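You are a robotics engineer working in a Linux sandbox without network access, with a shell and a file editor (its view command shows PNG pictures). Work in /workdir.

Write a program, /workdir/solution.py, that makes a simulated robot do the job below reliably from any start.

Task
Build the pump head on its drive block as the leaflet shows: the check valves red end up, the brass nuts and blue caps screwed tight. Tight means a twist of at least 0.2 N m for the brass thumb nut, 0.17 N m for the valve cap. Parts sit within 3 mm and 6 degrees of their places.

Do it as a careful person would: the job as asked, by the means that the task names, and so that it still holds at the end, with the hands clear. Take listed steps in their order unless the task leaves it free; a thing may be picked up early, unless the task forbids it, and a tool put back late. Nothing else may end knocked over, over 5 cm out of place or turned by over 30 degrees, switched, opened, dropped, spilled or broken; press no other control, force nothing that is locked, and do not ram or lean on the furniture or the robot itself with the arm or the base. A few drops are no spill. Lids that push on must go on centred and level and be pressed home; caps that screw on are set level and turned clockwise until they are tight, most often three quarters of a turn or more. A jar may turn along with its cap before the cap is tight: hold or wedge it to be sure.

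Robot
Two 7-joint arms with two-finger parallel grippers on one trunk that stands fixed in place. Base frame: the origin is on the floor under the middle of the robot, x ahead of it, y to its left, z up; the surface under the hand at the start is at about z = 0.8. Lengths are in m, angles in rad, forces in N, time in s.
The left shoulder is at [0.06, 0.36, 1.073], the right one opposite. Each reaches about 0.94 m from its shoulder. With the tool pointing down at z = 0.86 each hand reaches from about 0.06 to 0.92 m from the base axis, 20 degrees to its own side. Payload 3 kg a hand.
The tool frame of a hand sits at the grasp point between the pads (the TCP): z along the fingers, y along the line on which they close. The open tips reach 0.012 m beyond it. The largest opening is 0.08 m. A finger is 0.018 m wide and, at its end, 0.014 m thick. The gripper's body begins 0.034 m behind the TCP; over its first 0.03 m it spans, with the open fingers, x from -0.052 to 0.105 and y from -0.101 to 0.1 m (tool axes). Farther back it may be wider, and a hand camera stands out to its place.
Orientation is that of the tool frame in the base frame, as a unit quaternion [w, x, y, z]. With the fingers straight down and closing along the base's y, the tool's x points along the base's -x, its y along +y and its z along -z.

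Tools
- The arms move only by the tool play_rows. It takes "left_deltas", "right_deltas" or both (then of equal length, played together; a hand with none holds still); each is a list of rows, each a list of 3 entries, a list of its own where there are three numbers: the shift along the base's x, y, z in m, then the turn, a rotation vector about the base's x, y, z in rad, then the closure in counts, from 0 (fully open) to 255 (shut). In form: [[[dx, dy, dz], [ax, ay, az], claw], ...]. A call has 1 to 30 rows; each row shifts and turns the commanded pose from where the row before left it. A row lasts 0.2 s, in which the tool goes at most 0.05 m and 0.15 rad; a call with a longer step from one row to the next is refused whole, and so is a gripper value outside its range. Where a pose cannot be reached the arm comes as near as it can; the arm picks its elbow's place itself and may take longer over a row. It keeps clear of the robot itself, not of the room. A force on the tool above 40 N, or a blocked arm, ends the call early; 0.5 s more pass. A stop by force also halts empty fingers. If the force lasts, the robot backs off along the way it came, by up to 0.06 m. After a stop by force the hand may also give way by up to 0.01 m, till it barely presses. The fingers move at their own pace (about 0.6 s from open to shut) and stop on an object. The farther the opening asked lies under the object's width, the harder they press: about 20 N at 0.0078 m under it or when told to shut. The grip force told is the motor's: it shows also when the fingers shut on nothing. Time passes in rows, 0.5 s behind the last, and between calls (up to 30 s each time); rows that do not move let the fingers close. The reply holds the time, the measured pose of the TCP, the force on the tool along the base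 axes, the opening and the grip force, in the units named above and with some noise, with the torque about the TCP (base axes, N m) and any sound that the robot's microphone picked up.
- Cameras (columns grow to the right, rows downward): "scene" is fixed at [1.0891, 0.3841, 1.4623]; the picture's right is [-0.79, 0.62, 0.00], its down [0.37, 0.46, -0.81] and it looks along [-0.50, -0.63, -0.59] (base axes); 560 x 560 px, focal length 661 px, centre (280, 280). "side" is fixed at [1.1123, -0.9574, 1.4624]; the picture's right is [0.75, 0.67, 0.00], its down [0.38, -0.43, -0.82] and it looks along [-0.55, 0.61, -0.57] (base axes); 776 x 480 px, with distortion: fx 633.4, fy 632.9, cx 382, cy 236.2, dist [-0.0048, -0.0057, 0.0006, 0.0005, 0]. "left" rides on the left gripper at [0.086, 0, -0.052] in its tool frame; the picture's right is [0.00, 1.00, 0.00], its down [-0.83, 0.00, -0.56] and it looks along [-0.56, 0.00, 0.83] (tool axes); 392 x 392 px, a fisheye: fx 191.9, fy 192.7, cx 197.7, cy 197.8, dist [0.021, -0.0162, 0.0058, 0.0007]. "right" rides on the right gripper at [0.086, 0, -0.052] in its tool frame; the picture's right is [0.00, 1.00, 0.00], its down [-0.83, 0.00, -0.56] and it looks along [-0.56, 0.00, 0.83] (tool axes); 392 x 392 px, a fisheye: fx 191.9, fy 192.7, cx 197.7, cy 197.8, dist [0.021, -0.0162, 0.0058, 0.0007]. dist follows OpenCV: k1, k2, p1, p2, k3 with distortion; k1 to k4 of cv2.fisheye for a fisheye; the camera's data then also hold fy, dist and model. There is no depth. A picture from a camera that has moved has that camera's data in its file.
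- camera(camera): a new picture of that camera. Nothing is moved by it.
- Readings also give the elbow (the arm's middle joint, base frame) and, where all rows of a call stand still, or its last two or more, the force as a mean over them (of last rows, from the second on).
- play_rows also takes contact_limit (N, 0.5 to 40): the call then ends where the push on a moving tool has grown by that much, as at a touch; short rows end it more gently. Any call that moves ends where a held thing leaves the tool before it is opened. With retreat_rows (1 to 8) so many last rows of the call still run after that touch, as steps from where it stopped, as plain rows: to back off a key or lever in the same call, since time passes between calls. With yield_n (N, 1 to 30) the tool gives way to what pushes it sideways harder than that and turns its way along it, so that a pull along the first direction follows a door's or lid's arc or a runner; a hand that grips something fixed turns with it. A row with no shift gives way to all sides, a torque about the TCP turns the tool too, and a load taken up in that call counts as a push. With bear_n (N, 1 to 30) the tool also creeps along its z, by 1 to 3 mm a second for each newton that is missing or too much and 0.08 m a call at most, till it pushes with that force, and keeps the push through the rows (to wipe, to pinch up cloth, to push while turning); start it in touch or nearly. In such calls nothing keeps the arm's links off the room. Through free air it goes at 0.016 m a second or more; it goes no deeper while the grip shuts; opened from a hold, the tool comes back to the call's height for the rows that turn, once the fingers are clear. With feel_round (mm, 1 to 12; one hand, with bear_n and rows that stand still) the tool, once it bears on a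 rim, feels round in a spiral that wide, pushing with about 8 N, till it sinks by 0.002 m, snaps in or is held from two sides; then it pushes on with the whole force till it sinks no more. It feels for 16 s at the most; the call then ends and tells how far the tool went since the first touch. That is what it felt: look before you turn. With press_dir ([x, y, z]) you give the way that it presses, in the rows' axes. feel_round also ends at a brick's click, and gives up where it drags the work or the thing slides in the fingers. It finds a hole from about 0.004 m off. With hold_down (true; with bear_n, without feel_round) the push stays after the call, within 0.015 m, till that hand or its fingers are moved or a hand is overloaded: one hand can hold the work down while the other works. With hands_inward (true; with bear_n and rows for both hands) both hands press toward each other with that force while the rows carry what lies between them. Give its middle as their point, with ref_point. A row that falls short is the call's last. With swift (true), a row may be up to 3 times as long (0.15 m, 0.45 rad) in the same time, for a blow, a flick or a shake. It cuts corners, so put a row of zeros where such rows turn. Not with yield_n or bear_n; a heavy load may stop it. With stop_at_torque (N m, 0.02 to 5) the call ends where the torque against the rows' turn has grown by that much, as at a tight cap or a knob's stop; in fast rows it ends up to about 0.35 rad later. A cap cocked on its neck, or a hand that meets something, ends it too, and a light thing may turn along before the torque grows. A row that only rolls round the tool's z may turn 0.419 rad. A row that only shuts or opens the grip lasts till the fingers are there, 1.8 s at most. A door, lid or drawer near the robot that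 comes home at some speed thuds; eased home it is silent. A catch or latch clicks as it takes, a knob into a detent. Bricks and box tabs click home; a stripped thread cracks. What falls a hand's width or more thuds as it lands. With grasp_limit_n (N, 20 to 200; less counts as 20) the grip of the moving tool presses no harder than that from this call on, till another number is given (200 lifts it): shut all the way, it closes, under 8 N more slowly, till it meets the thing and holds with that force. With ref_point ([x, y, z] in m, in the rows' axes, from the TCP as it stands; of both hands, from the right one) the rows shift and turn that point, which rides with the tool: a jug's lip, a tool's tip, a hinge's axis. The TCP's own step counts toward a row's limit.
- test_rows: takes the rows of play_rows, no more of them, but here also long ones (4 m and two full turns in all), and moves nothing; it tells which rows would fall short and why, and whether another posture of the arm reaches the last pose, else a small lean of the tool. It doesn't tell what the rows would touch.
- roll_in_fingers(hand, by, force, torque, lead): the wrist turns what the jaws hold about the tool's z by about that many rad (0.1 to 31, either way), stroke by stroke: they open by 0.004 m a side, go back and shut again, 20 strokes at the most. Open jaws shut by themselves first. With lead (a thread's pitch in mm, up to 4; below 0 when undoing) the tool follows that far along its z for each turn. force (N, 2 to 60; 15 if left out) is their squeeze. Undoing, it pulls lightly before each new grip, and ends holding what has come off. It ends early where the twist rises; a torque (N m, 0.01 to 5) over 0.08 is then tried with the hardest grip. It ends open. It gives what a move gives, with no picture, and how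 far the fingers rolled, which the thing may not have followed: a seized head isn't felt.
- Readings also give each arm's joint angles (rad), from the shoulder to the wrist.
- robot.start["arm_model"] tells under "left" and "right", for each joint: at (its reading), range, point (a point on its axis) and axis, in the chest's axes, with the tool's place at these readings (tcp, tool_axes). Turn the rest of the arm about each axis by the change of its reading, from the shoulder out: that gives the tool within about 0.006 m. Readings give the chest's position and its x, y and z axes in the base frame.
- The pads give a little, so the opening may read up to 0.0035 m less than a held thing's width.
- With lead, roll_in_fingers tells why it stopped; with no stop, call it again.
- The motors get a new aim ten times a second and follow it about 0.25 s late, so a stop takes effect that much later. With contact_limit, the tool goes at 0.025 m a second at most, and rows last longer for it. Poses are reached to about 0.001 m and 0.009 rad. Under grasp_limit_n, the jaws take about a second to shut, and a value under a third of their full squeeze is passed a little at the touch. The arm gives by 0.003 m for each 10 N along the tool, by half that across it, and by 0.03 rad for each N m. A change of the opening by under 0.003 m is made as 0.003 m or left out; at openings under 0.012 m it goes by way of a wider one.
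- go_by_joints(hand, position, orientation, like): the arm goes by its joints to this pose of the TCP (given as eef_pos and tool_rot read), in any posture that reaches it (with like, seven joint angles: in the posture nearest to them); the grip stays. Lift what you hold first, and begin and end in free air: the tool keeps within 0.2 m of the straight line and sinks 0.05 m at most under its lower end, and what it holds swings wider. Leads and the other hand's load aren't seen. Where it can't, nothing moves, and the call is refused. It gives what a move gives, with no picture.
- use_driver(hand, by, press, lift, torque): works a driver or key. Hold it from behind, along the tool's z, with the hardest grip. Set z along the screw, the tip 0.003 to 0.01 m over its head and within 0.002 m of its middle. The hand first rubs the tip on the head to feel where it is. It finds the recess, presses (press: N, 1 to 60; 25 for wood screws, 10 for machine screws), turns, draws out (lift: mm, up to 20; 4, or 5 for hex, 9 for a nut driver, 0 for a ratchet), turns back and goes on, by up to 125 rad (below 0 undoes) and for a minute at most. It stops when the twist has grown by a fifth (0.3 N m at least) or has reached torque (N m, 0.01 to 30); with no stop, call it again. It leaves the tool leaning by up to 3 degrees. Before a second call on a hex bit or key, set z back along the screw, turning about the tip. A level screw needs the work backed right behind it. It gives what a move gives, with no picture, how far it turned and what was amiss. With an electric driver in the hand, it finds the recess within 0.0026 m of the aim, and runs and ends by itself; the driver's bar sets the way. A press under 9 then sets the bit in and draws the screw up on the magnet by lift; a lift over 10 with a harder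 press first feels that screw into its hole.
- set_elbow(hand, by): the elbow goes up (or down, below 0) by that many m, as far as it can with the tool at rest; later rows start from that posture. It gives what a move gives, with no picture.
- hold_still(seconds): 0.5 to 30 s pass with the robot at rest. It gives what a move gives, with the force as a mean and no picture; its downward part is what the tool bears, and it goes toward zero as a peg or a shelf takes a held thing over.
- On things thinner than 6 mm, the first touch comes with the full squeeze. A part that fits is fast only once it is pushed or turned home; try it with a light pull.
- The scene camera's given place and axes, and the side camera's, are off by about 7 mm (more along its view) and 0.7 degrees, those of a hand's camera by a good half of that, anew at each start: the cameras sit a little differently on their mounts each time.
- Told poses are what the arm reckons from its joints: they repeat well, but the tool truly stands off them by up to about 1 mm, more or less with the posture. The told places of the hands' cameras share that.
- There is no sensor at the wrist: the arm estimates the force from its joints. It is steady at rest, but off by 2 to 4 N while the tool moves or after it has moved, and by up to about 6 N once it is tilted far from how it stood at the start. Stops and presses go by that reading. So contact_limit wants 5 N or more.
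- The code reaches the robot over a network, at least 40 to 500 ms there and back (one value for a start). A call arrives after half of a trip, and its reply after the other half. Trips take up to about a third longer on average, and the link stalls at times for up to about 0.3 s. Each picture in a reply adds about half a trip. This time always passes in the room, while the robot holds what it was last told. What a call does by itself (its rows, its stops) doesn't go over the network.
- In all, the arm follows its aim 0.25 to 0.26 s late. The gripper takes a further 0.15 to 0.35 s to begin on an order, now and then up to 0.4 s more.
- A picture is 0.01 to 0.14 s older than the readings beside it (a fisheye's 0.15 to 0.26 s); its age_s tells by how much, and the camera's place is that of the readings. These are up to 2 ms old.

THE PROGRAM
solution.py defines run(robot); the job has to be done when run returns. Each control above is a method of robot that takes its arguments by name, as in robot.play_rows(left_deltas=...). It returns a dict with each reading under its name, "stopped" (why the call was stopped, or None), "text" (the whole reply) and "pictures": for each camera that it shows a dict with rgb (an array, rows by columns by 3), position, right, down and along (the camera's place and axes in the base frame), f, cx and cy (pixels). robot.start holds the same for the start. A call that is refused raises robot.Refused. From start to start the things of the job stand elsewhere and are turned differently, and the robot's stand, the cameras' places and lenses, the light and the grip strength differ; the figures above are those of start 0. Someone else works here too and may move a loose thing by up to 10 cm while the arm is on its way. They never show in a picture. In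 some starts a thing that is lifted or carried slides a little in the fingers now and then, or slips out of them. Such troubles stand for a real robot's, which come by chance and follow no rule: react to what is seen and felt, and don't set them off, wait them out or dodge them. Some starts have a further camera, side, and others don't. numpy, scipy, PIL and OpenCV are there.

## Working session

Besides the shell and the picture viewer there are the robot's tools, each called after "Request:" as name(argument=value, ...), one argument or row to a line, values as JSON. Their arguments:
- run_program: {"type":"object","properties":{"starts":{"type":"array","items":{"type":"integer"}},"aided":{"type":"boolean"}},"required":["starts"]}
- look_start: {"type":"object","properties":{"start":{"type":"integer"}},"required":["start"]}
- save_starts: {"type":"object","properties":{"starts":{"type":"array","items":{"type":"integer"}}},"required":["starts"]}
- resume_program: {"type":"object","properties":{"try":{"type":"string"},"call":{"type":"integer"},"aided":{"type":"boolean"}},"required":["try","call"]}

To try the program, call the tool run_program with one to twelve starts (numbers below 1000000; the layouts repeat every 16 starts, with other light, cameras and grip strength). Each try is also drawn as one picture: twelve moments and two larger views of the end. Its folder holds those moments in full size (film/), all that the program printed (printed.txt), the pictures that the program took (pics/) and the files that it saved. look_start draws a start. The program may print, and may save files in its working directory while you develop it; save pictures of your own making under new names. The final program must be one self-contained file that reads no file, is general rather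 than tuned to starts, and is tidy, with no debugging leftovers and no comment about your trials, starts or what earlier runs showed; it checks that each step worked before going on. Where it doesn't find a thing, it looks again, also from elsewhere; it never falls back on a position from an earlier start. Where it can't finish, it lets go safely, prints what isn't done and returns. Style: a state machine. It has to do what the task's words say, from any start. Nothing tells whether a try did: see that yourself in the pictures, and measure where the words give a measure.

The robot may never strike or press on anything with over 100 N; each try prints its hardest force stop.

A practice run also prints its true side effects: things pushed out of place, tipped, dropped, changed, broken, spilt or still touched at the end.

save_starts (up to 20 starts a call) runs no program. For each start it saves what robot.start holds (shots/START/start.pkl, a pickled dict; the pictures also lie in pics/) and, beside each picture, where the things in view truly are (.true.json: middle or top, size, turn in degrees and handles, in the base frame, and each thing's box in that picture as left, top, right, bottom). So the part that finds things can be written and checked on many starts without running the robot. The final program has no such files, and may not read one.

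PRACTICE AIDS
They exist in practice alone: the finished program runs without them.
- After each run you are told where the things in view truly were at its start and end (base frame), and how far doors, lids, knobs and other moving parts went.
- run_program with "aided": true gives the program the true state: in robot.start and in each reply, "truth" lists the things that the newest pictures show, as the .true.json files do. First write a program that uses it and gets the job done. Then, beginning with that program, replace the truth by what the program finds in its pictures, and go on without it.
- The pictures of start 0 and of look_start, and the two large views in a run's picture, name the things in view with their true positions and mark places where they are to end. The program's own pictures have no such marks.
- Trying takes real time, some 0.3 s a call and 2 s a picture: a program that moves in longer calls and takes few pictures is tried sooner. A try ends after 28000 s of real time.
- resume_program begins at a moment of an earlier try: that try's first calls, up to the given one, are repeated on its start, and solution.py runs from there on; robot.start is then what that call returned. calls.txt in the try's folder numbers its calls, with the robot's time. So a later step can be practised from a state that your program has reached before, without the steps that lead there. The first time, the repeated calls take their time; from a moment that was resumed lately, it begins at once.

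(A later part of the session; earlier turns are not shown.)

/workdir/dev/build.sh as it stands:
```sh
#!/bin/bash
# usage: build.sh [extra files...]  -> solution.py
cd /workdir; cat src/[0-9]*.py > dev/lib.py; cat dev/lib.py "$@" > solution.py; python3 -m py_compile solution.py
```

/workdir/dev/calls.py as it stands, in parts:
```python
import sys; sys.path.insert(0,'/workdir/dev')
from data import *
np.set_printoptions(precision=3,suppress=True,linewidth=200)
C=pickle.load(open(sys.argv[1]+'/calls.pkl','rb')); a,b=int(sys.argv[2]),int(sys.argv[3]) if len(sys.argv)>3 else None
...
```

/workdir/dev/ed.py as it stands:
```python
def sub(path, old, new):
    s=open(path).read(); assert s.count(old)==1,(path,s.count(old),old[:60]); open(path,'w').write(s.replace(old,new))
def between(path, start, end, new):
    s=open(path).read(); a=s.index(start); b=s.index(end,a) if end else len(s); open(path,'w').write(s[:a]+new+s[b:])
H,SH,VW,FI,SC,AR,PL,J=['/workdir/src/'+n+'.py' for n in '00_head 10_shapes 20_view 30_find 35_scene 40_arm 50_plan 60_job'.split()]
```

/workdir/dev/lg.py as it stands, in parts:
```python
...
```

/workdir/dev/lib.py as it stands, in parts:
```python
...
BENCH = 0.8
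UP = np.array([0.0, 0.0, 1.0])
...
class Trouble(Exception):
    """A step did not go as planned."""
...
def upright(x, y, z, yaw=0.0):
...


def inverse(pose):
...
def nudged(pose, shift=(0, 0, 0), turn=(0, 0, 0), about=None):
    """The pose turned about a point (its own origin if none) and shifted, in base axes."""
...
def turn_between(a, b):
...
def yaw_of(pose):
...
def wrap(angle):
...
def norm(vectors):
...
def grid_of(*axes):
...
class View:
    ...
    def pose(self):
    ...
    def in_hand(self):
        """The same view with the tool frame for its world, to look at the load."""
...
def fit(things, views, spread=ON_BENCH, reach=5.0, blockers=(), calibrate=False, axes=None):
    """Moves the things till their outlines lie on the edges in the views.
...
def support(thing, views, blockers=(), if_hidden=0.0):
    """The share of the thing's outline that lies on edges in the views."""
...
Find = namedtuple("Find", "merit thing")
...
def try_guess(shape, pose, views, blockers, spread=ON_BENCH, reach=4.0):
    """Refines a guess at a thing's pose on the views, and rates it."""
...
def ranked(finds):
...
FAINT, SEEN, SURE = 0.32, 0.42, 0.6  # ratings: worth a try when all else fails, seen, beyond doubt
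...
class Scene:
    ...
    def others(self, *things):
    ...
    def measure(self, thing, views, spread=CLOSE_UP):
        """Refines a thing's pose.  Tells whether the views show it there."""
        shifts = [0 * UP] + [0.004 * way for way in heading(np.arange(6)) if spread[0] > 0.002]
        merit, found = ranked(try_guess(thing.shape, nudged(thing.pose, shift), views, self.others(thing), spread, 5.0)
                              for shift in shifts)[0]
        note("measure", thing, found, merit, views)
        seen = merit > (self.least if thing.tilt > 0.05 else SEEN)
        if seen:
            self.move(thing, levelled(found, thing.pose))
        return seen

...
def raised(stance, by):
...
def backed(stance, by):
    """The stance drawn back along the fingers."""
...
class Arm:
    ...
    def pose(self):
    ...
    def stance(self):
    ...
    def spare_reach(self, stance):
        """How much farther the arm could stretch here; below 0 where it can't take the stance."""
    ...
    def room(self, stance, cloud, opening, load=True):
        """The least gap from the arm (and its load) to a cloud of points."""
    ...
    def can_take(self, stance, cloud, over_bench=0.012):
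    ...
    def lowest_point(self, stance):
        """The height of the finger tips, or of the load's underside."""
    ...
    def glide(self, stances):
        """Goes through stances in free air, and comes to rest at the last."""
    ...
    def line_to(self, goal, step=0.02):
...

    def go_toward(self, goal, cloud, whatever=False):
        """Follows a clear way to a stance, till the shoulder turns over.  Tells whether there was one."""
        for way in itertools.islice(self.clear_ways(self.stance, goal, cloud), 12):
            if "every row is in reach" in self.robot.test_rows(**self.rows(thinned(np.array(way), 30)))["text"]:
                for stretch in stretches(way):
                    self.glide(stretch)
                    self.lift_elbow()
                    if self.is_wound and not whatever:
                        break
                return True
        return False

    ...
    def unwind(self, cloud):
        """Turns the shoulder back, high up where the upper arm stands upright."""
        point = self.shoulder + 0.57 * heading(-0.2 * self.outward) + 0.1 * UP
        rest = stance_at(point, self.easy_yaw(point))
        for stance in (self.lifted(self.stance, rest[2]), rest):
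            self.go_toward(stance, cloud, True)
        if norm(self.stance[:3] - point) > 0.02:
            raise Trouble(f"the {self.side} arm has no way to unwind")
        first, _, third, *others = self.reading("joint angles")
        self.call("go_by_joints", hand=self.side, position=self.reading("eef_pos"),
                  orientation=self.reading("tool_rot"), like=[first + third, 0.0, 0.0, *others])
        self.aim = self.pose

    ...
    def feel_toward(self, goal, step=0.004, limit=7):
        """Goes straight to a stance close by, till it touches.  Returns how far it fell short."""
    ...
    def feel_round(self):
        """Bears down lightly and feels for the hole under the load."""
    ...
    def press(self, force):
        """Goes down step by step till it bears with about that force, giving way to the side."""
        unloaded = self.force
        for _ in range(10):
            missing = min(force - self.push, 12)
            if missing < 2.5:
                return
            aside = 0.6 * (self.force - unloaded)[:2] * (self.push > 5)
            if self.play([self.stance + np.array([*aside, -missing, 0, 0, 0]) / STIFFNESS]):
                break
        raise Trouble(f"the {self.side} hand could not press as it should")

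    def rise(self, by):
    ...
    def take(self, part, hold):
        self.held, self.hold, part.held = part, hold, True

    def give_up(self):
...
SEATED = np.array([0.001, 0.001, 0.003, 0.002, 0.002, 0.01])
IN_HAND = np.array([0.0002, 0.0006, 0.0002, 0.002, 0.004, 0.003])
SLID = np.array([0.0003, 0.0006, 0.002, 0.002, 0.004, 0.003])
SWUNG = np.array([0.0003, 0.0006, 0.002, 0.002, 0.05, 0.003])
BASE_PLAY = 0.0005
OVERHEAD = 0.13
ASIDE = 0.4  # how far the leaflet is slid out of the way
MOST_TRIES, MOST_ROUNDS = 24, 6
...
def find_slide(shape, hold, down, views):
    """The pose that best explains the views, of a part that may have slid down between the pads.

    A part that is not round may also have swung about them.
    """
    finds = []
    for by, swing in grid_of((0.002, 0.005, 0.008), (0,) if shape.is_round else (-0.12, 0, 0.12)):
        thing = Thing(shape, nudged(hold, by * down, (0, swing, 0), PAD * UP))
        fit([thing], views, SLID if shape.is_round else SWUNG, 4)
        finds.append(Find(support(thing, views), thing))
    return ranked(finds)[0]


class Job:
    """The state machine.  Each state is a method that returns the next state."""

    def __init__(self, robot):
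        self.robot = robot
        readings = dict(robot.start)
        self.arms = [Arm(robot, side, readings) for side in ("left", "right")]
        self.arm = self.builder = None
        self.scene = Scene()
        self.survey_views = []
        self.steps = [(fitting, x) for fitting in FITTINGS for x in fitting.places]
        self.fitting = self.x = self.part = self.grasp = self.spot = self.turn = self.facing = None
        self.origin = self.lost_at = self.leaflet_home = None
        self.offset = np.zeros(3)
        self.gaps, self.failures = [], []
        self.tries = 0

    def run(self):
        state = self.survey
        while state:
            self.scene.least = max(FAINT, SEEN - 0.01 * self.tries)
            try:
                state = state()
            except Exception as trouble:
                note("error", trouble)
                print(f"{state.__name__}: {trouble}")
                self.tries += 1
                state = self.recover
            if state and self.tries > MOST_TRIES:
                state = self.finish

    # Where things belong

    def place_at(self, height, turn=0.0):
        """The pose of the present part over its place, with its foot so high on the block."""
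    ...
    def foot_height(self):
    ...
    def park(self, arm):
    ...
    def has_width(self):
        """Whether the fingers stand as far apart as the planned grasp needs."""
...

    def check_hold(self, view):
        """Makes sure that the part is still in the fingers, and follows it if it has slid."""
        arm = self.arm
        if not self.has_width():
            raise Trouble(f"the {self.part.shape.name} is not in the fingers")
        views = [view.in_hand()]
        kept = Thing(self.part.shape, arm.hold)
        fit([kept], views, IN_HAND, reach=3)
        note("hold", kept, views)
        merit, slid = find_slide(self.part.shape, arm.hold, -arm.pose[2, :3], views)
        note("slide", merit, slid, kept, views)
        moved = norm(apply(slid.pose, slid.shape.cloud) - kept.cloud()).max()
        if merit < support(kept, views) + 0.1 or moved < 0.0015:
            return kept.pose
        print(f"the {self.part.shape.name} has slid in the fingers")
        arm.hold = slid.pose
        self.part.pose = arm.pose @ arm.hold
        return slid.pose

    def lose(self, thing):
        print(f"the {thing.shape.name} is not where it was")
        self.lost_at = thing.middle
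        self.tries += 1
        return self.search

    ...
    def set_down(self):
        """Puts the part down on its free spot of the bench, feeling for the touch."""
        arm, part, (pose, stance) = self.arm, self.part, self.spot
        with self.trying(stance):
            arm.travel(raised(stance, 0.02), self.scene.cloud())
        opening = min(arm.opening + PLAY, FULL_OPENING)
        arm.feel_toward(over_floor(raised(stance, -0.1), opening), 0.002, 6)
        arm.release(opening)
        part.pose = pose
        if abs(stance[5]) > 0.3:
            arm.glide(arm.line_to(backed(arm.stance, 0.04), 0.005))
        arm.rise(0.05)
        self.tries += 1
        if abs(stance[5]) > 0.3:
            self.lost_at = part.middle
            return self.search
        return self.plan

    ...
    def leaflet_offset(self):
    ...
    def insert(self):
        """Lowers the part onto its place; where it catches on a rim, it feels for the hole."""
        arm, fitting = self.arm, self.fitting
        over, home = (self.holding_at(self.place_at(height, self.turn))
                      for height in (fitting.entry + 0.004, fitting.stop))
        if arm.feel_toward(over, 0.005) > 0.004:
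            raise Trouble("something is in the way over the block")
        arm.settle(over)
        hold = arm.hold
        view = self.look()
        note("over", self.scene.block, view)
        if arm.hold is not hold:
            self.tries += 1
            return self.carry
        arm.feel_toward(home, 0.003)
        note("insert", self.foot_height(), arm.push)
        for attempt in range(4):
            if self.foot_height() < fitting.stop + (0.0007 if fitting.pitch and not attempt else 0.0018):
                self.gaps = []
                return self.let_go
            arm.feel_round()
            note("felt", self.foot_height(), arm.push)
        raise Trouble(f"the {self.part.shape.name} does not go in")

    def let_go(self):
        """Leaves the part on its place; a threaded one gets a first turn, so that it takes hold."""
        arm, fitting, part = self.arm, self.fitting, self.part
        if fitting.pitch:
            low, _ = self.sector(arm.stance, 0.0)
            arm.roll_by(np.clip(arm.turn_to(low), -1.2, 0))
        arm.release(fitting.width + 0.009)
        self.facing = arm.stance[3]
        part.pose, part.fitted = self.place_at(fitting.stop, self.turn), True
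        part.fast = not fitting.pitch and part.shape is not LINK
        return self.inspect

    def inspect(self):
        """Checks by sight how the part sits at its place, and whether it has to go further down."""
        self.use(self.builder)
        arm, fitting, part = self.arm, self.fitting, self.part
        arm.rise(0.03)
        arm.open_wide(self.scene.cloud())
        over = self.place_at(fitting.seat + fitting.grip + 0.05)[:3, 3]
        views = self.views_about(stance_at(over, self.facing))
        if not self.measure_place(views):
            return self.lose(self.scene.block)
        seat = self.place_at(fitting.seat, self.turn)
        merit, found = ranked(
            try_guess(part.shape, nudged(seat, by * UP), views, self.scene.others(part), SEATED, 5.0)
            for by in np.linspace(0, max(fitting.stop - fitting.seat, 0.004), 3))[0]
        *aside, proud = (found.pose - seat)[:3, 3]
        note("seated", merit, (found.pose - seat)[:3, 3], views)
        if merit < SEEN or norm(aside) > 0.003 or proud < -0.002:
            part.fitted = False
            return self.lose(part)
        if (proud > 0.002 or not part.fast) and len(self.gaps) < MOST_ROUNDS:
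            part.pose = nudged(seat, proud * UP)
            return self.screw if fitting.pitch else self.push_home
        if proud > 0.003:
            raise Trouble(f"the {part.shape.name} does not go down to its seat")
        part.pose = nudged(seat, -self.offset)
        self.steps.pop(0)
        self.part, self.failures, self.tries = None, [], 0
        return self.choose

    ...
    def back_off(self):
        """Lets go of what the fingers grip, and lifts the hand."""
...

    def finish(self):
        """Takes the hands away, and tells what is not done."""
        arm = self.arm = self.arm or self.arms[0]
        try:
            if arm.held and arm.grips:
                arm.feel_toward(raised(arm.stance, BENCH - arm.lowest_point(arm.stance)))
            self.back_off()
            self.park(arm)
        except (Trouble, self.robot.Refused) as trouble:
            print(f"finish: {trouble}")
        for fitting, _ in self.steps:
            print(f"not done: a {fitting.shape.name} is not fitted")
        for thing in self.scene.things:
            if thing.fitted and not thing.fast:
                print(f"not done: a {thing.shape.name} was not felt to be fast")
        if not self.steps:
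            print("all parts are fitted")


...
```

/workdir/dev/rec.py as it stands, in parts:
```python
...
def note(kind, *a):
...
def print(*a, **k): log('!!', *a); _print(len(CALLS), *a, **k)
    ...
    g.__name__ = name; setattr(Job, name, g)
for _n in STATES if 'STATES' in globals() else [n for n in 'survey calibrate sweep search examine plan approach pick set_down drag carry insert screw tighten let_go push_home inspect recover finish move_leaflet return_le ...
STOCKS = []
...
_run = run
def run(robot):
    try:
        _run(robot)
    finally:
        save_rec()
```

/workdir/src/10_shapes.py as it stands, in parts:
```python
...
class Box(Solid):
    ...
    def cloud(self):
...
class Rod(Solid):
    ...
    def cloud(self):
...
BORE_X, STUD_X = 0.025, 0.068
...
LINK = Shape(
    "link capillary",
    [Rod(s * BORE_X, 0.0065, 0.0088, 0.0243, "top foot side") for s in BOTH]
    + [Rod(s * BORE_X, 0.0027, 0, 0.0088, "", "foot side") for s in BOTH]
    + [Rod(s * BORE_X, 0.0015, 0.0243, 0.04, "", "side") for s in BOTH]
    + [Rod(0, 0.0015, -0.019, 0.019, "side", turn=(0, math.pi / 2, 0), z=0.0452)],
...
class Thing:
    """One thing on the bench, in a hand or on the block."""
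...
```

```bash
cd /workdir; timeout 100 python dev/lg.py 033_start68 700 770 -v | cut -c1-170; timeout 100 python dev/calls.py runs/033_start68 722 738 | cut -c1-230
```

```text
700 stroke -.600 <true [-1.9 1.1 -1.1] z.896 yaw-18 tilt0>
705 stroke .100 <true [-1.9 1.1 -1.1] z.896 yaw-18 tilt0>
706 TIGHTEN t1180 nut@[.558 -.195 .896]/-2.1
721 twist .000 1.400 True <true [-1.9 1.1 -1.1] z.896 yaw-19 tilt0>
735 !! tighten: the right wrist did not get round (stopped in row 18 (right hand): the force on the tool passed its limit at 40 N (the readings are from after the stop); 
735 RECOVER t1218 nut@[.558 -.195 .896]/-2.1
736 SEARCH t1220 nut@[.558 -.195 .896]/-2.1
747 measure block [-.5 -.1 .6] merit .78 [#154 #155 #156 #157] <true [-.7 1.1 -1.1] z.8 yaw-92 tilt0>
747 measure valve holder [.5 -.3 .8] merit .83 [#154 #155 #156 #157] <true [-1.2 1.1 -1.3] z.8 yaw90 tilt0>
747 measure cap [.2 -.8 -.2] merit .76 [#154 #155 #156 #157] <true [-.8 1. .2] z.8 yaw165 tilt0>
747 measure valve [.4 -.4 -.1] merit .79 [#154 #155 #156 #157] <true [-1.8 1. .1] z.8 yaw37 tilt0>
747 INSPECT t1236 nut@[.557 -.195 .896]/-1.8
754 measure block [-.1 -.2 -.2] merit .74 [#158 #159 #160] <true [-.7 1. -.3] z.8 yaw-92 tilt0>
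754 seated .781 [.000 .000 .] [#158 #159 #160] <true [-.8 1. -1.1] z.896 yaw-21 tilt0>
754 SCREW t1249 nut@[.557 -.195 .896]/-1.8
754 sector 2.747 5.747 [.557 -.195 .912] .000 <true [-.8 1. -.5] z.896 yaw-21 tilt0>
759 stroke 1.400 <true [-.8 1. -.5] z.896 yaw-21 tilt0>
764 stroke 1.800 <true [-1.8 1. -.5] z.896 yaw-21 tilt0>
765 TIGHTEN t1270 nut@[.557 -.195 .896]/-1.8
722 play r 2  t1203 [ 0.561 -0.198  0.934 -0.528  0.001  0.002] miss [ 0.1 -0.7 -0.2] F [0.8, 0.1, -0.2] w 0.0158 q  
723 play r 1  t1204 [ 0.559 -0.196  0.934 -0.534  0.004  0.001] miss [-2.   2.  -0.2] F [1.0, -0.2, -0.4] w 0.0158 q  
724 play r 1  t1205 [ 0.559 -0.196  0.934 -0.534  0.001  0.002] miss [-0.2 -0.7 -0.1] F [1.0, -0.1, -0.5] w 0.0158 q  
725 play r 1  t1206 [ 0.559 -0.196  0.934 -0.534  0.001  0.002] miss [-0.2 -0.7 -0.1] F [1.1, -0.3, -0.6] w 0.0158 q  
726 play r 2  t1207 [ 0.559 -0.195  0.934 -0.537  0.004  0.001] miss [0.4 0.8 0.5] F [0.9, -1.8, 0.1] w 0.0158 q  
727 play r 1  t1208 [ 0.559 -0.195  0.93  -0.537  0.004  0.001] miss [ 0.3  0.2 -3.3] F [1.0, -1.5, 0.4] w 0.0158 q  
728 play r 1  t1209 [ 0.559 -0.195  0.926 -0.537  0.001  0.002] miss [ 0.2  0.3 -3.7] F [0.6, -1.0, 0.5] w 0.0158 q  
729 play r 1  t1210 [ 0.559 -0.195  0.926 -0.537  0.004  0.001] miss [ 0.4  0.5 -0.9] F [-0.7, -0.6, 4.7] w 0.0158 q  
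730 play r 1  t1210 [ 0.559 -0.195  0.926 -0.537  0.004  0.001] miss [0.4 0.5 2.7] F [-4.2, -2.1, 14.0] w 0.0158 q  
731 play r 1  t1212 [ 0.559 -0.195  0.926 -0.537  0.008  0.002] miss [0.4 0.5 6.3] F [-4.6, -1.6, 21.4] w 0.0161 q  
732 play r 1  t1212 [ 0.559 -0.195  0.926 -0.537  0.009  0.005] miss [ 1.4  0.7 10. ] F [-1.4, -2.0, 22.6] w 0.0161 q  
733 play r 1  t1214 [ 0.559 -0.195  0.926 -0.537  0.009  0.005] miss [ 2.4  0.7 11.4] F [-2.1, -2.4, 24.8] w 0.0161 q  
734 play r 18  t1218 [ 0.56  -0.2    0.926 -1.657 -0.     0.003] miss [ 3.1 -5.  12.6] F [1.3, 0.6, 2.3] w 0.0158 q  stopped in row 18 (right hand): the force on the tool passed its limit at 40 N (the readin
735 play r 6  t1220 [ 0.56  -0.2    0.976 -1.66  -0.     0.003] miss [ 0.1 -0.2 49.7] F [-0.2, -0.4, -0.8] w 0.0158 q  
736 play r 1  t1222 [ 0.56  -0.2    0.975 -1.66  -0.     0.003] miss [ 0.1 -0.2 -0.4] F [-0.3, -0.5, -0.8] w 0.08 q  
737 play r 6  t1224 [ 0.564 -0.129  0.924 -1.659  0.302  0.003] miss [  4.7  71.5 -51.5] F [0.2, -0.9, 0.3] w 0.08 q  
```

```bash
cd /workdir; timeout 100 python dev/lg.py 033_start79 1265 1335 -v | cut -c1-170; timeout 100 python dev/calls.py runs/033_start79 1280 1297 | cut -c1-230
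```

```text
1269 hold [-.47 .03 -.52] sup .65 w .062 [#229] <true [.7 . .2] z.933 yaw153 tilt0>
1269 slide .62 [.4 . .3] [-. -6.1 .]
1269 over sup .71 #229 <true [.8 . -.5] z.8 yaw-27 tilt0>
1270 insert .126 .100 <true [.6 .2 .1] z.927 yaw153 tilt0>
1270 LET_GO t1988 capillary@[.789 -.377 .926]/152.9
1271 INSPECT t1990 capillary@[.789 -.377 .927]/153.2
1279 measure block [-.4 .1 .2] merit .78 [#230 #231 #232] <true [1.2 -. -.7] z.8 yaw-27 tilt0>
1279 offset .802 [.000 .000 .] <true [.9 -. -5.3] z.922 yaw153 tilt0>
1279 seated .738 [.000 -.000 -.000] [#230 #231 #232] <true [.9 -. -5.3] z.922 yaw153 tilt0>
1279 PUSH_HOME t2000 capillary@[.789 -.376 .921]/153.2
1295 !! push_home: the right hand could not press as it should
1295 RECOVER t2016 capillary@[.789 -.376 .921]/153.2
1297 SEARCH t2019 capillary@[.789 -.376 .921]/153.2
1311 measure block [.1 .6 .2] merit .76 [#234 #235 #236 #237] <true [1.1 -.7 -.7] z.8 yaw-27 tilt0>
1311 INSPECT t2045 capillary@[.789 -.376 .921]/153.3
1319 measure block [-. -.6 -.3] merit .80 [#238 #239 #240] <true [1. -.2 -.2] z.8 yaw-27 tilt0>
1319 offset .794 [-.000 .000 .] <true [.7 -.4 -.] z.922 yaw153 tilt0>
1319 seated .734 [.000 -.000 -.000] [#238 #239 #240] <true [.7 -.4 -.] z.922 yaw153 tilt0>
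1319 PUSH_HOME t2061 capillary@[.788 -.376 .921]/153.2
1334 push -.000 3.000 <true [1.2 -.4 .3] z.922 yaw153 tilt0>
1334 INSPECT t2077 capillary@[.788 -.376 .921]/153.2
1280 play r 1  t2003 [ 0.789 -0.377  0.997 -2.043  0.004 -0.   ] miss [-0.2  0.3  0. ] F [0.7, 0.5, 0.7] w 0.08 q  
1281 play r 1  t2004 [ 0.789 -0.377  0.997 -2.043  0.004 -0.   ] miss [-0.2  0.3  0. ] F [0.6, 0.5, 0.8] w 0.08 q  
1282 play r 1  t2005 [ 0.789 -0.377  0.997 -2.043  0.004 -0.   ] miss [ 0.2 -0.   0. ] F [0.5, 0.6, 0.7] w 0.055 q  
1283 play r 2  t2006 [ 0.789 -0.377  0.967 -2.043  0.004 -0.   ] miss [  0.2  -0.  -30.3] F [-0.7, -0.5, 0.3] w 0.055 q  
1284 play r 2  t2007 [ 0.789 -0.377  0.966 -2.039 -0.002  0.001] miss [ 0.2 -0.  -0.3] F [-0.6, -0.2, 0.2] w 0.055 q  
1285 play r 1  t2008 [ 0.789 -0.377  0.963 -2.036 -0.002  0.001] miss [ 0.2 -0.  -3.8] F [-0.3, -0.4, 0.3] w 0.055 q  
1286 play r 1  t2009 [ 0.79  -0.377  0.959 -2.036 -0.002  0.001] miss [ 0.5 -0.  -4. ] F [-0.7, -0.3, 0.8] w 0.055 q  
1287 play r 1  t2010 [ 0.79  -0.377  0.959 -2.036 -0.002  0.001] miss [ 0.6 -0.2 -0.9] F [-1.2, -0.5, 4.7] w 0.055 q  
1288 play r 1  t2011 [ 0.79  -0.377  0.959 -2.036 -0.003  0.002] miss [ 0.6 -0.2  2.6] F [-3.5, -0.5, 10.2] w 0.055 q  
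1289 play r 1  t2012 [ 0.79  -0.377  0.958 -2.036 -0.005  0.003] miss [ 0.6 -0.2  6.1] F [-0.4, -0.6, 16.0] w 0.055 q  
1290 play r 1  t2013 [ 0.79  -0.377  0.958 -2.036 -0.007  0.004] miss [ 1.1 -0.2  9.8] F [-1.6, -0.7, 20.3] w 0.055 q  
1291 play r 1  t2014 [ 0.79  -0.377  0.958 -2.036 -0.01   0.004] miss [ 1.1 -0.1 13.3] F [-3.7, -0.8, 26.6] w 0.055 q  
1292 play r 1  t2014 [ 0.79  -0.377  0.958 -2.036 -0.01   0.004] miss [ 1.2 -0.  16.9] F [-4.3, -0.9, 28.3] w 0.055 q  
1293 play r 1  t2015 [ 0.79  -0.377  0.958 -2.036 -0.01   0.004] miss [ 1.8 -0.  18.5] F [-2.3, 0.2, 29.3] w 0.055 q  
1294 play r 1  t2016 [ 0.79  -0.377  0.958 -2.036 -0.011  0.005] miss [ 2.5  0.1 19.6] F [0.1, -0.9, 30.4] w 0.055 q  
1295 play r 6  t2018 [ 0.787 -0.377  0.988 -2.036 -0.002  0.001] miss [-3.   0.2 29.4] F [-0.7, -0.6, 0.7] w 0.055 q  
1296 play r 4  t2019 [ 0.79  -0.377  1.009 -2.039 -0.011  0.005] miss [ 3.1 -0.6 21. ] F [-0.1, -0.7, 0.5] w 0.055 q  
```

```bash
cd /workdir; cp -r src old/v33; python - <<'EOF'
import sys; sys.path.insert(0,'dev')
from ed import *
sub(AR,'''        unloaded = self.force
        for _ in range(10):''','''        unloaded = self.force
        for _ in range(14):''')
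sub(AR,'def go_toward(self, goal, cloud, whatever=False):\n        """Follows a clear way to a stance, till the shoulder turns over.  Tells whether there was one."""',
 'def go_toward(self, goal, cloud, even_if_wound=False):\n        """Follows a clear way to a stance, till the shoulder turns over.  Tells whether there was one."""')
sub(AR,'if self.is_wound and not whatever:','if self.is_wound and not even_if_wound:')
sub(AR,'self.go_toward(stance, cloud, True)','self.go_toward(stance, cloud, even_if_wound=True)')
sub(J,'''SWUNG = np.array([0.0003, 0.0006, 0.002, 0.002, 0.05, 0.003])
''','''SWUNG = np.array([0.0003, 0.0006, 0.002, 0.002, 0.05, 0.003])
TURNED = np.array([0.0006, 0.0005, 0.002, 0.05, 0.002, 0.05])  # along the link's own axes
''')
sub(J,'''    return ranked(finds)[0]


class Job:''','''    return ranked(finds)[0]


def find_turn(hold, views):
    """How far the link has turned about its own upright, between pads that hold it end to end."""
    finds = []
    for by, turn in grid_of((0, 0.003), (-0.1, 0, 0.1)):
        thing = Thing(LINK, nudged(hold, by * UP) @ upright(0, 0, 0, turn))
        fit([thing], views, TURNED, 4, axes=hold[:3, :3])
        finds.append(Find(support(thing, views), thing))
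    return yaw_of(inverse(hold) @ ranked(finds)[0].thing.pose)


class Job:''')
between(J,'    def check_hold(self, view):','    def lose(self, thing):','''    def check_hold(self, view):
        """Makes sure that the part is still in the fingers, and follows it if it has turned or slid."""
        arm, shape = self.arm, self.part.shape
        if not self.has_width():
            raise Trouble(f"the {shape.name} is not in the fingers")
        views = [view.in_hand()]
        turn = find_turn(arm.hold, views) if shape is LINK and arm.opening > 2 * BORE_X else 0.0
        if abs(turn) > 0.02:
            print(f"the {shape.name} has turned in the fingers")
            arm.take(self.part, arm.hold @ upright(0, 0, 0, turn))
        kept = Thing(shape, arm.hold)
        fit([kept], views, IN_HAND, reach=3)
        note("hold", kept, views)
        merit, slid = find_slide(shape, arm.hold, -arm.pose[2, :3], views)
        note("slide", merit, slid, kept, views)
        if merit < support(kept, views) + 0.1 or norm(slid.cloud() - kept.cloud()).max() < 0.0015:
            return kept.pose
        print(f"the {shape.name} has slid in the fingers")
        arm.take(self.part, slid.pose)
        return slid.pose

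''')
sub(AR,'''        self.held, self.hold, part.held = part, hold, True
''','''        self.held, self.hold = part, hold
        part.held, part.pose = True, self.pose @ hold
''')
sub(J,'''                return self.let_go
            arm.feel_round()''','''                return self.let_go
            if fitting.shape is LINK and self.foot_height() > fitting.entry - 0.0008:
                break  # rubbed round on top of the caps, it would swing in the fingers
            arm.feel_round()''')
sub(J,'''        self.facing = arm.stance[3]
        part.pose, part.fitted = self.place_at(fitting.stop, self.turn), True
''','''        part.pose, part.fitted = self.place_at(fitting.stop, self.turn), True
        self.facing = arm.stance[3]
        if not part.shape.is_round:
            self.facing -= wrap(4 * (self.facing - yaw_of(part.pose))) / 4
''')
sub(J,'''        merit, found = ranked(
            try_guess(part.shape, nudged(seat, by * UP), views, self.scene.others(part), SEATED, 5.0)
            for by in np.linspace(0, max(fitting.stop - fitting.seat, 0.004), 3))[0]
''','''        guesses = grid_of(np.linspace(0, max(fitting.stop - fitting.seat, 0.004), 3),
                          (0, -0.13, 0.13) if part.shape is LINK else (0,))
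        merit, found = ranked(
            try_guess(part.shape, nudged(seat, by * UP, turn * UP), views, self.scene.others(part), SEATED, 5.0)
            for by, turn in guesses)[0]
''')
sub(J,'''        if merit < SEEN or norm(aside) > 0.003 or proud < -0.002:
            part.fitted = False
''','''        if merit < SEEN or norm(aside) > 0.003 or proud < -0.002 or norm(turn_between(seat, found.pose)) > 0.06:
            part.pose, part.fitted = found.pose, False
''')
sub(J,'''        if abs(stance[5]) > 0.3:
            arm.glide(arm.line_to(backed(arm.stance, 0.04), 0.005))
        arm.rise(0.05)
        self.tries += 1
        if abs(stance[5]) > 0.3:''','''        back = backed(arm.stance, 0.03)
        if norm(stance[4:]) > 0.3 and arm.can_take(back, self.scene.cloud(part), 0.0):
            arm.glide(arm.line_to(back, 0.005))
        arm.rise(0.05)
        self.tries += 1
        if abs(stance[5]) > 0.3:''')
sub(J,'''                state = self.finish

''','''                state = self.abandon if self.steps and self.builder else self.finish

''')
sub(J,"        self.gaps, self.failures = [], []\n","        self.gaps, self.failures, self.abandoned = [], [], []\n")
between(J,'    def finish(self):','def run(robot):','''    def unload(self):
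        """Puts down on the spot whatever the hand still carries, and lifts the hand."""
        arm = self.arm
        if arm.held and arm.grips:
            arm.feel_toward(raised(arm.stance, BENCH - arm.lowest_point(arm.stance)))
        self.back_off()

    def abandon(self):
        """Gives up the steps that are left, with a few tries in hand to tidy up."""
        self.abandoned, self.steps, self.tries = self.steps, [], MOST_TRIES - 6
        self.unload()
        return self.choose

    def finish(self):
        """Takes the hands away, and tells what is not done."""
        self.arm = self.arm or self.arms[0]
        try:
            self.unload()
            self.park(self.arm)
        except (Trouble, self.robot.Refused) as trouble:
            print(f"finish: {trouble}")
        undone = [f"a {fitting.shape.name} is not fitted" for fitting, _ in self.abandoned + self.steps]
        undone += [f"a {thing.shape.name} was not felt to be fast"
                   for thing in self.scene.things if thing.fitted and not thing.fast]
        if self.leaflet_offset() > 0.02:
            undone.append("the leaflet is not back in its place")
        print("not done: " + "; ".join(undone) if undone else "all parts are fitted")


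''')
EOF
sed -i "s/move_leaflet return_leaflet review/abandon move_leaflet return_leaflet review/" dev/rec.py; dev/build.sh dev/rec.py; cat dev/mix.py; cat dev/bench.py | head -60; grep -n "38 " /tmp/mix.txt | head
```

```text
"""new layouts mixed from the known ones, planned offline:  mix.py seed count"""
import sys; sys.path.insert(0,'/workdir/dev')
from plans import *
from scipy.spatial import KDTree
L=[setup(n) for n in range(16)]
def side(j): return math.copysign(1,j.scene.leaflet.middle[1])
def mirrored(t,s): 
    p=t.pose; return S.Thing(t.shape,S.upright(p[0,3],p[1,3]*s,p[2,3],S.yaw_of(p)))
def make(seed):
    rng=np.random.default_rng(seed); n=seed%16; j=setup(n); sc=j.scene
    keep=[t for t in sc.things if t.shape in (S.BLOCK,S.LEAFLET,S.PISTON_HOLDER,S.VALVE_HOLDER,S.PISTON)]
    def free(t,others,gap):
        return KDTree(np.vstack([o.cloud() for o in others])[:,:2]).query(t.cloud()[:,:2])[0].min()>gap and not any(S.overlap(t,o) for o in others)
    b=sc.block
    for _ in range(200):
        t=S.Thing(S.BLOCK,S.upright(*(b.pose[:2,3]+rng.normal(0,.03,2)),.8,rng.uniform(-3.14,3.14)))
        if free(t,[k for k in keep if k is not b],.03): b.pose=t.pose; break
    for shape in (S.PLATE,S.HEAD,S.LINK,S.CAP,S.CAP,S.NUT,S.NUT,S.SEAL,S.SEAL,S.VALVE,S.VALVE):
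        for _ in range(500):
            o=L[rng.integers(16)]; kinds=(S.PLATE,S.HEAD) if shape in (S.PLATE,S.HEAD) else (S.LINK,S.CAP,S.NUT,S.SEAL,S.VALVE)
            src=rng.choice([t for t in o.scene.things if t.shape in kinds]); xy=src.pose[:2,3]*[1,side(o)*side(j)]+rng.normal(0,.02,2)
            t=S.Thing(shape,S.upright(*xy,.8,rng.uniform(-3.14,3.14)))
            if min(S.norm((t.middle-a.shoulder)[:2]) for a in j.arms)<.915 and free(t,keep,.022): keep.append(t); break
    sc.things=keep; j.builder=j.nearest_arm(b.middle); return j
if __name__=='__main__':
  a,c=int(sys.argv[1]),int(sys.argv[2])
  for seed in range(a,a+c):
    j=make(seed); t0=time.time(); b=j.scene.block.pose
    try: out=plan_all(j)
    except Exception as e: out=[f'**EXC {e!r}']
    print(seed,f'{time.time()-t0:.0f}s',f'blk({b[0,3]:.2f},{b[1,3]:.2f},{math.degrees(S.yaw_of(b)):.0f})','; '.join(o for o in out if '**' in o or 'LEAF' in o),flush=True)
"""random falls, planned offline:  bench.py seed count [shape filter]"""
import sys,pickle,collections,warnings; sys.path.insert(0,'/workdir/dev')
from plans import *
from scipy.spatial import KDTree
np.set_printoptions(precision=3,suppress=True,linewidth=200)
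TILTS={'piston':[1.57]*5+[0],'wash plate':[0,0,1.57],'piston seal':[0,0,1.57],'pump head':[0,0,1.57],'brass thumb nut':[0,0,3.14,1.57,.8],'check valve':[1.57]*5+[0,3.14],'valve cap':[0,1.57,1.57,3.14],'link capillary':[1.57]}
def dense(t):
    return t.cloud()
def case(seed,only=None):
    rng=np.random.default_rng(seed); n=seed%16; j=setup(n); j.arm=j.builder
    ks=[k for k,(f,x) in enumerate(j.steps) if not only or any(o in f.shape.name for o in only)]; k=rng.choice(ks)
    for _ in range(k):
        j.part=None; j.choose(); p=j.loose_parts()[0]; p.pose=j.place_at(j.fitting.seat); p.fitted=True; j.steps.pop(0)
    j.part=None; j.choose(); p=j.part=j.loose_parts()[0]; a=p.middle; b=j.place_at(0)[:3,3]
    others=j.scene.others(p); cloud=j.scene.cloud(p); tree=KDTree(cloud)
    tops=[(t,s) for t in others if t.shape is not S.LEAFLET for s in t.shape.solids if isinstance(s,S.Box)]
    def free(t): return tree.query(t.cloud()[t.cloud()[:,2]>t.floor+.0045])[0].min(initial=1)>.0035 and not any(o.contains(t.cloud()+.001*S.UP) for o in others if S.norm(o.middle-t.middle)<o.shape.radius+t.shape.radius)
    for _ in range(2000):
        xy=(a+rng.uniform(0,1.1)*(b-a))[:2]+rng.normal(0,.035,2); tilt=rng.choice(TILTS[p.shape.name]); tilt={1.57:S.LYING,3.14:S.OVERTURNED}.get(tilt,tilt); yaw=rng.uniform(-3.14,3.14); floor=S.BENCH
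        for t,s in tops:
            q=S.apply(S.inverse(t.pose),[*xy,0])
            if (abs(q[:2])<s.high[:2]-.003).all(): floor=max(floor,t.pose[2,3]+s.high[2]+s.crown)
        if floor>S.BENCH+.03 and (rng.uniform()<.8 or p.shape in (S.PLATE,S.HEAD)): continue
        mk=lambda xy:S.Thing(p.shape,S.upright(*xy,floor,yaw)@p.shape.laid(tilt))
        if not free(mk(xy)): continue
        if floor==S.BENCH and p.shape.is_round and tilt==S.LYING and rng.uniform()<.6:
            way=S.heading(yaw)[:2]*rng.choice([-1,1])*.002
            for _ in range(int(rng.uniform(0,75))):
                if not free(mk(xy+way)): break
                xy=xy+way
        if xy[0]>.36: break
    p.pose=mk(xy).pose; j.loose_parts=lambda:[p]
    return j,p,f"{seed} L{n} {p.shape.name.split()[-1]} t{tilt:.1f} z{(floor-.8)*1e3:.0f} at{xy.round(3)} blk{S.apply(S.inverse(j.scene.block.pose),p.middle)[:2].round(3)} gap{tree.query(p.cloud()[p.cloud()[:,2]>floor+.0045])[0].min(initial=1)*1e3:.0f}"
def solve(j,p):
    out=[]; t0=time.time()
    for _ in range(7):
        st=j.plan().__name__
        if st=='move_leaflet':
            L=j.scene.leaflet; j.leaflet_home=L.pose; L.pose=S.leaflet_track(L.pose,min(S.ASIDE,S.OUTERMOST-abs(L.pose[1,3]))); out.append('LEAFLET'); continue
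        if st in('drag','nudge'):
            try:
                if st=='drag':
                    if p.shape not in (S.PLATE,S.HEAD) and p.tilt<1: raise S.Trouble()
                    w=S.drag_way(j.nearest_arm(p.middle),p,j.scene.cloud(p)); p.pose=S.nudged(p.pose,(w[-1]-w[0])[:3]); out.append('drag'); continue
                else: p.pose=j.spot.pose; out.append('nudge'); continue
            except S.Trouble: return False,out+['STUCK'],time.time()-t0
        if j.spot is None: return True,out,time.time()-t0
        g=j.grasp; q=j.part; q.pose=j.spot.pose; out.append(f"{'' if q is p else q.shape.name}{g.arm.side[0]}:w{g.width*1e3:.0f},l{g.stance[4]:.2f}>{j.spot.stance[4]:.2f},r{j.spot.stance[5]:.1f},t{q.tilt:.1f}")
    return False,out+['LOOP'],time.time()-t0
if __name__=='__main__':
    a,n=int(sys.argv[1]),int(sys.argv[2]); tally=collections.Counter()
    for seed in range(a,a+n):
        j,p,name=case(seed,sys.argv[3:]); ok,out,t=solve(j,p); tally[p.shape.name.split()[-1],ok]+=1
        print('OK ' if ok else 'BAD',name,f'{t:.0f}s',*out,flush=True)
    print(sorted(tally.items()))
33:32 51s blk(0.65,-0.26,-44) LEAFLET for seal(0.94,-0.32,r0.88) 48s [ 0.44 -0.38  0.92  0.22 -1.03 -1.32]
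39:38 1930s blk(0.77,0.14,156) **nut(0.64,-0.23,r0.59) 1925s drag(nospot)
```

```bash
cd /workdir; python - <<'EOF'
import sys; sys.path.insert(0,'dev')
from ed import *
sub(J,'''        back = backed(arm.stance, 0.03)
        if norm(stance[4:]) > 0.3 and arm.can_take(back, self.scene.cloud(part), 0.0):
''','''        back = backed(arm.stance, 0.04)
        if norm(stance[4:]) > 0.3 and min(arm.spare_reach(back), arm.room(back, self.scene.cloud(part), opening)) > 0:
''')
EOF
dev/build.sh dev/rec.py; cat dev/plans.py; cat /tmp/mix.txt | awk 'length($0)>32' | cut -c1-200
```

```text
"""plans every part of a layout on its own, and the routes for it"""
import sys,os,time,importlib.util,numpy as np,math
sys.path.insert(0,'/workdir/dev'); from mock import Mock
spec=importlib.util.spec_from_file_location('sol',os.environ.get('SOL','/workdir/solution.py')); S=importlib.util.module_from_spec(spec); spec.loader.exec_module(S)
S.note=lambda *a:None
def setup(n):
    m=Mock(n%16); j=S.Job(m); j.scene.things=S.true_things([m.start['truth']]); j.arm=j.arms[0]
    if not j.scene.all_of(S.LEAFLET): j.scene.things.append(S.Thing(S.LEAFLET,S.upright(.974,.408,.8,-1.57)))
    j.builder=j.nearest_arm(j.scene.block.middle)
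    return j
def plan_all(j,limit=99):
    out=[]
    while j.steps:
        j.part=None; j.choose(); t=time.time(); st=j.plan(); t=time.time()-t; g=j.grasp; p=j.part
        r=min(S.norm((p.middle-a.shoulder)[:2]) for a in j.arms); name=f"{p.shape.name.split()[-1]}({p.middle[0]:.2f},{p.middle[1]:.2f},r{r:.2f})"+(f' {t:.0f}s' if t>2 else '')
        if st.__name__=='move_leaflet':
            L=j.scene.leaflet; j.leaflet_home=L.pose; arm=j.nearest_arm(L.middle)
            try: w=S.leaflet_way(arm,L,L.pose,S.ASIDE,j.scene.cloud(L)); out.append(f"LEAFLET for {name} {w[0].round(2)}")
            except S.Trouble as e: out.append(f'**{e}')
            L.pose=S.leaflet_track(L.pose,min(S.ASIDE,S.OUTERMOST-abs(L.pose[1,3]))); continue
        if st.__name__!='approach': out.append(f"**{name} {st.__name__}"+('(nospot)' if g else ''))
        elif j.spot is not None: out.append(f"{name} {g.arm.side[0]} l{g.stance[4]:.2f}"+(f" ROLL{g.stance[5]:.2f}" if g.stance[5] else '')+f"->({j.spot.pose[0,3]:.2f},{j.spot.pose[1,3]:.2f})")
        elif g.stance[4]: out.append(f"{name} direct l{g.stance[4]:.2f}")
        p.pose=j.place_at(j.fitting.seat); p.fitted=True; j.steps.pop(0)
    if j.leaflet_home is not None:
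        L=j.scene.leaflet
        try: w=S.leaflet_way(j.nearest_arm(L.middle),L,j.leaflet_home,0,j.scene.cloud(L)); out.append(f"BACK {w[0].round(2)}")
        except S.Trouble as e: out.append(f'**back {e}')
    return out
if __name__=='__main__':
  for n in map(int,sys.argv[1:]):
    j=setup(n); t0=time.time(); out=plan_all(j)
    print(n,f'{time.time()-t0:.0f}s','; '.join(out),flush=True)
2 6s blk(0.67,-0.32,113) LEAFLET for head(0.94,-0.24,r0.89) 3s [ 0.47 -0.28  0.89 -2.53  0.95  1.03]; **head(0.94,-0.24,r0.89) 3s drag
3 27s blk(0.71,-0.27,108) LEAFLET for seal(0.87,-0.15,r0.84) 14s [ 0.46 -0.17  0.92  0.63 -0.95 -1.03]
4 29s blk(0.62,-0.32,154) LEAFLET for cap(0.89,-0.10,r0.87) 25s [ 0.43 -0.31  0.89 -2.85  1.03  1.32]
5 6s blk(0.65,-0.17,6) LEAFLET for head(0.96,-0.41,r0.90) 3s [ 0.45 -0.21  0.92  0.7  -0.95 -1.03]; **head(0.96,-0.41,r0.90) 3s drag
8 42s blk(0.63,-0.14,-87) LEAFLET for seal(0.89,-0.14,r0.86) 25s [ 0.41 -0.2   0.89 -2.87  1.03  1.32]
9 35s blk(0.69,-0.22,37) LEAFLET for nut(0.91,-0.55,r0.87) 32s [ 0.46 -0.23  0.92  0.63 -0.95 -1.03]
12 7s blk(0.68,-0.13,-112) LEAFLET for plate(0.97,-0.31,r0.91) 4s [ 0.46 -0.21  0.89 -2.49  0.95  1.03]
14 20s blk(0.70,-0.27,73) LEAFLET for head(0.92,-0.43,r0.86) 11s [ 0.46 -0.2   0.89 -2.51  0.95  1.03]
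20 68s blk(0.58,-0.26,-83) LEAFLET for valve(0.91,-0.52,r0.87) 31s [ 0.43 -0.31  0.89 -2.85  1.03  1.32]
21 9s blk(0.72,-0.13,173) LEAFLET for plate(0.91,-0.29,r0.85) 7s [ 0.45 -0.21  0.92  0.7  -0.95 -1.03]
23 7s blk(0.74,-0.24,-134) LEAFLET for head(0.95,-0.26,r0.89) 4s [ 0.47 -0.32  0.92  0.29 -1.03 -1.32]
24 71s blk(0.63,-0.16,27) LEAFLET for valve(0.92,-0.19,r0.88) 30s [ 0.41 -0.2   0.89 -2.87  1.03  1.32]
25 28s blk(0.72,-0.23,-102) LEAFLET for head(0.86,-0.19,r0.82) 6s [ 0.46 -0.23  0.92  0.63 -0.95 -1.03]
30 7s blk(0.73,-0.22,-147) LEAFLET for head(0.89,-0.41,r0.83) 5s [ 0.46 -0.2   0.89 -2.51  0.95  1.03]
32 51s blk(0.65,-0.26,-44) LEAFLET for seal(0.94,-0.32,r0.88) 48s [ 0.44 -0.38  0.92  0.22 -1.03 -1.32]
33 45s blk(0.68,-0.31,147) LEAFLET for cap(0.91,-0.20,r0.87) 37s [ 0.47 -0.21  0.92  0.61 -0.95 -1.03]
35 54s blk(0.68,-0.15,-180) LEAFLET for valve(0.87,-0.10,r0.85) 35s [ 0.46 -0.17  0.92  0.63 -0.95 -1.03]
37 10s blk(0.70,-0.14,-155) LEAFLET for head(0.95,-0.25,r0.89) 3s [ 0.45 -0.21  0.92  0.7  -0.95 -1.03]; **head(0.95,-0.25,r0.89) 3s drag
38 1930s blk(0.77,0.14,156) **nut(0.64,-0.23,r0.59) 1925s drag(nospot)
39 60s blk(0.73,-0.24,-131) LEAFLET for nut(0.93,-0.15,r0.89) 23s [ 0.47 -0.32  0.92  0.29 -1.03 -1.32]
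40 14s blk(0.61,-0.20,152) LEAFLET for seal(0.89,-0.08,r0.88) 14s [ 0.41 -0.2   0.89 -2.87  1.03  1.32]
47 29s blk(0.77,-0.37,-13) LEAFLET for valve(0.94,-0.19,r0.89) 24s [ 0.45 -0.28  0.92  0.65 -0.95 -1.03]
49 26s blk(0.68,-0.26,-39) LEAFLET for seal(0.92,-0.10,r0.90) 11s [ 0.47 -0.21  0.92  0.61 -0.95 -1.03]
50 7s blk(0.68,-0.32,17) LEAFLET for head(0.95,-0.43,r0.90) 3s [ 0.47 -0.28  0.89 -2.53  0.95  1.03]; **head(0.95,-0.43,r0.90) 3s drag
52 16s blk(0.55,-0.25,-79) LEAFLET for seal(0.92,-0.18,r0.87) 13s [ 0.43 -0.31  0.89 -2.85  1.03  1.32]
54 22s blk(0.69,0.13,-151) **valve(0.92,0.08,r0.90) 21s drag
55 16s blk(0.75,-0.34,-101) LEAFLET for seal(0.91,-0.18,r0.87) 13s [ 0.47 -0.32  0.92  0.29 -1.03 -1.32]
57 65s blk(0.72,-0.21,123) LEAFLET for seal(0.94,-0.31,r0.89) 13s [ 0.46 -0.23  0.92 -2.51  0.95  1.03]; **capillary(0.95,-0.18,r0.90) 48s drag
59 31s blk(0.55,-0.08,164) **the leaflet cannot be slid along; **back the leaflet cannot be slid along
60 59s blk(0.65,-0.18,-160) LEAFLET for cap(0.90,-0.12,r0.87) 26s [ 0.46 -0.21  0.89 -2.49  0.95  1.03]
61 32s blk(0.63,-0.12,60) LEAFLET for seal(0.90,-0.04,r0.90) 12s [ 0.41 -0.11  0.89 -2.85  1.03  1.32]
63 8s blk(0.81,-0.31,-109) LEAFLET for head(0.97,-0.39,r0.91) 3s [ 0.45 -0.28  0.92  0.65 -0.95 -1.03]; **head(0.97,-0.39,r0.91) 3s drag
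65 7s blk(0.75,-0.26,34) LEAFLET for plate(0.93,-0.44,r0.87) 5s [ 0.47 -0.21  0.92  0.61 -0.95 -1.03]
67 57s blk(0.67,-0.17,-148) LEAFLET for valve(0.91,-0.20,r0.86) 28s [ 0.46 -0.17  0.92  0.63 -0.95 -1.03]
68 36s blk(0.61,-0.24,62) LEAFLET for valve(0.88,-0.10,r0.86) 29s [ 0.43 -0.31  0.89 -2.85  1.03  1.32]
69 19s blk(0.64,-0.18,114) LEAFLET for seal(0.88,-0.12,r0.85) 15s [ 0.45 -0.21  0.92  0.7  -0.95 -1.03]
71 34s blk(0.73,-0.23,94) LEAFLET for cap(0.89,-0.16,r0.86) 30s [ 0.47 -0.32  0.92  0.29 -1.03 -1.32]
74 26s blk(0.70,-0.20,63) LEAFLET for head(0.86,-0.09,r0.85) 3s [ 0.41 -0.22  0.89 -2.8   1.03  1.32]; **cap(0.93,-0.08,r0.91) 21s drag
76 9s blk(0.69,-0.13,-69) LEAFLET for head(0.94,-0.43,r0.88) 3s [ 0.46 -0.21  0.89 -2.49  0.95  1.03]; **head(0.94,-0.43,r0.88) 3s drag
77 30s blk(0.61,-0.11,-92) LEAFLET for plate(0.91,-0.46,r0.85) 5s [ 0.41 -0.11  0.89 -2.85  1.03  1.32]; **valve(0.93,-0.07,r0.91) 21s drag
```

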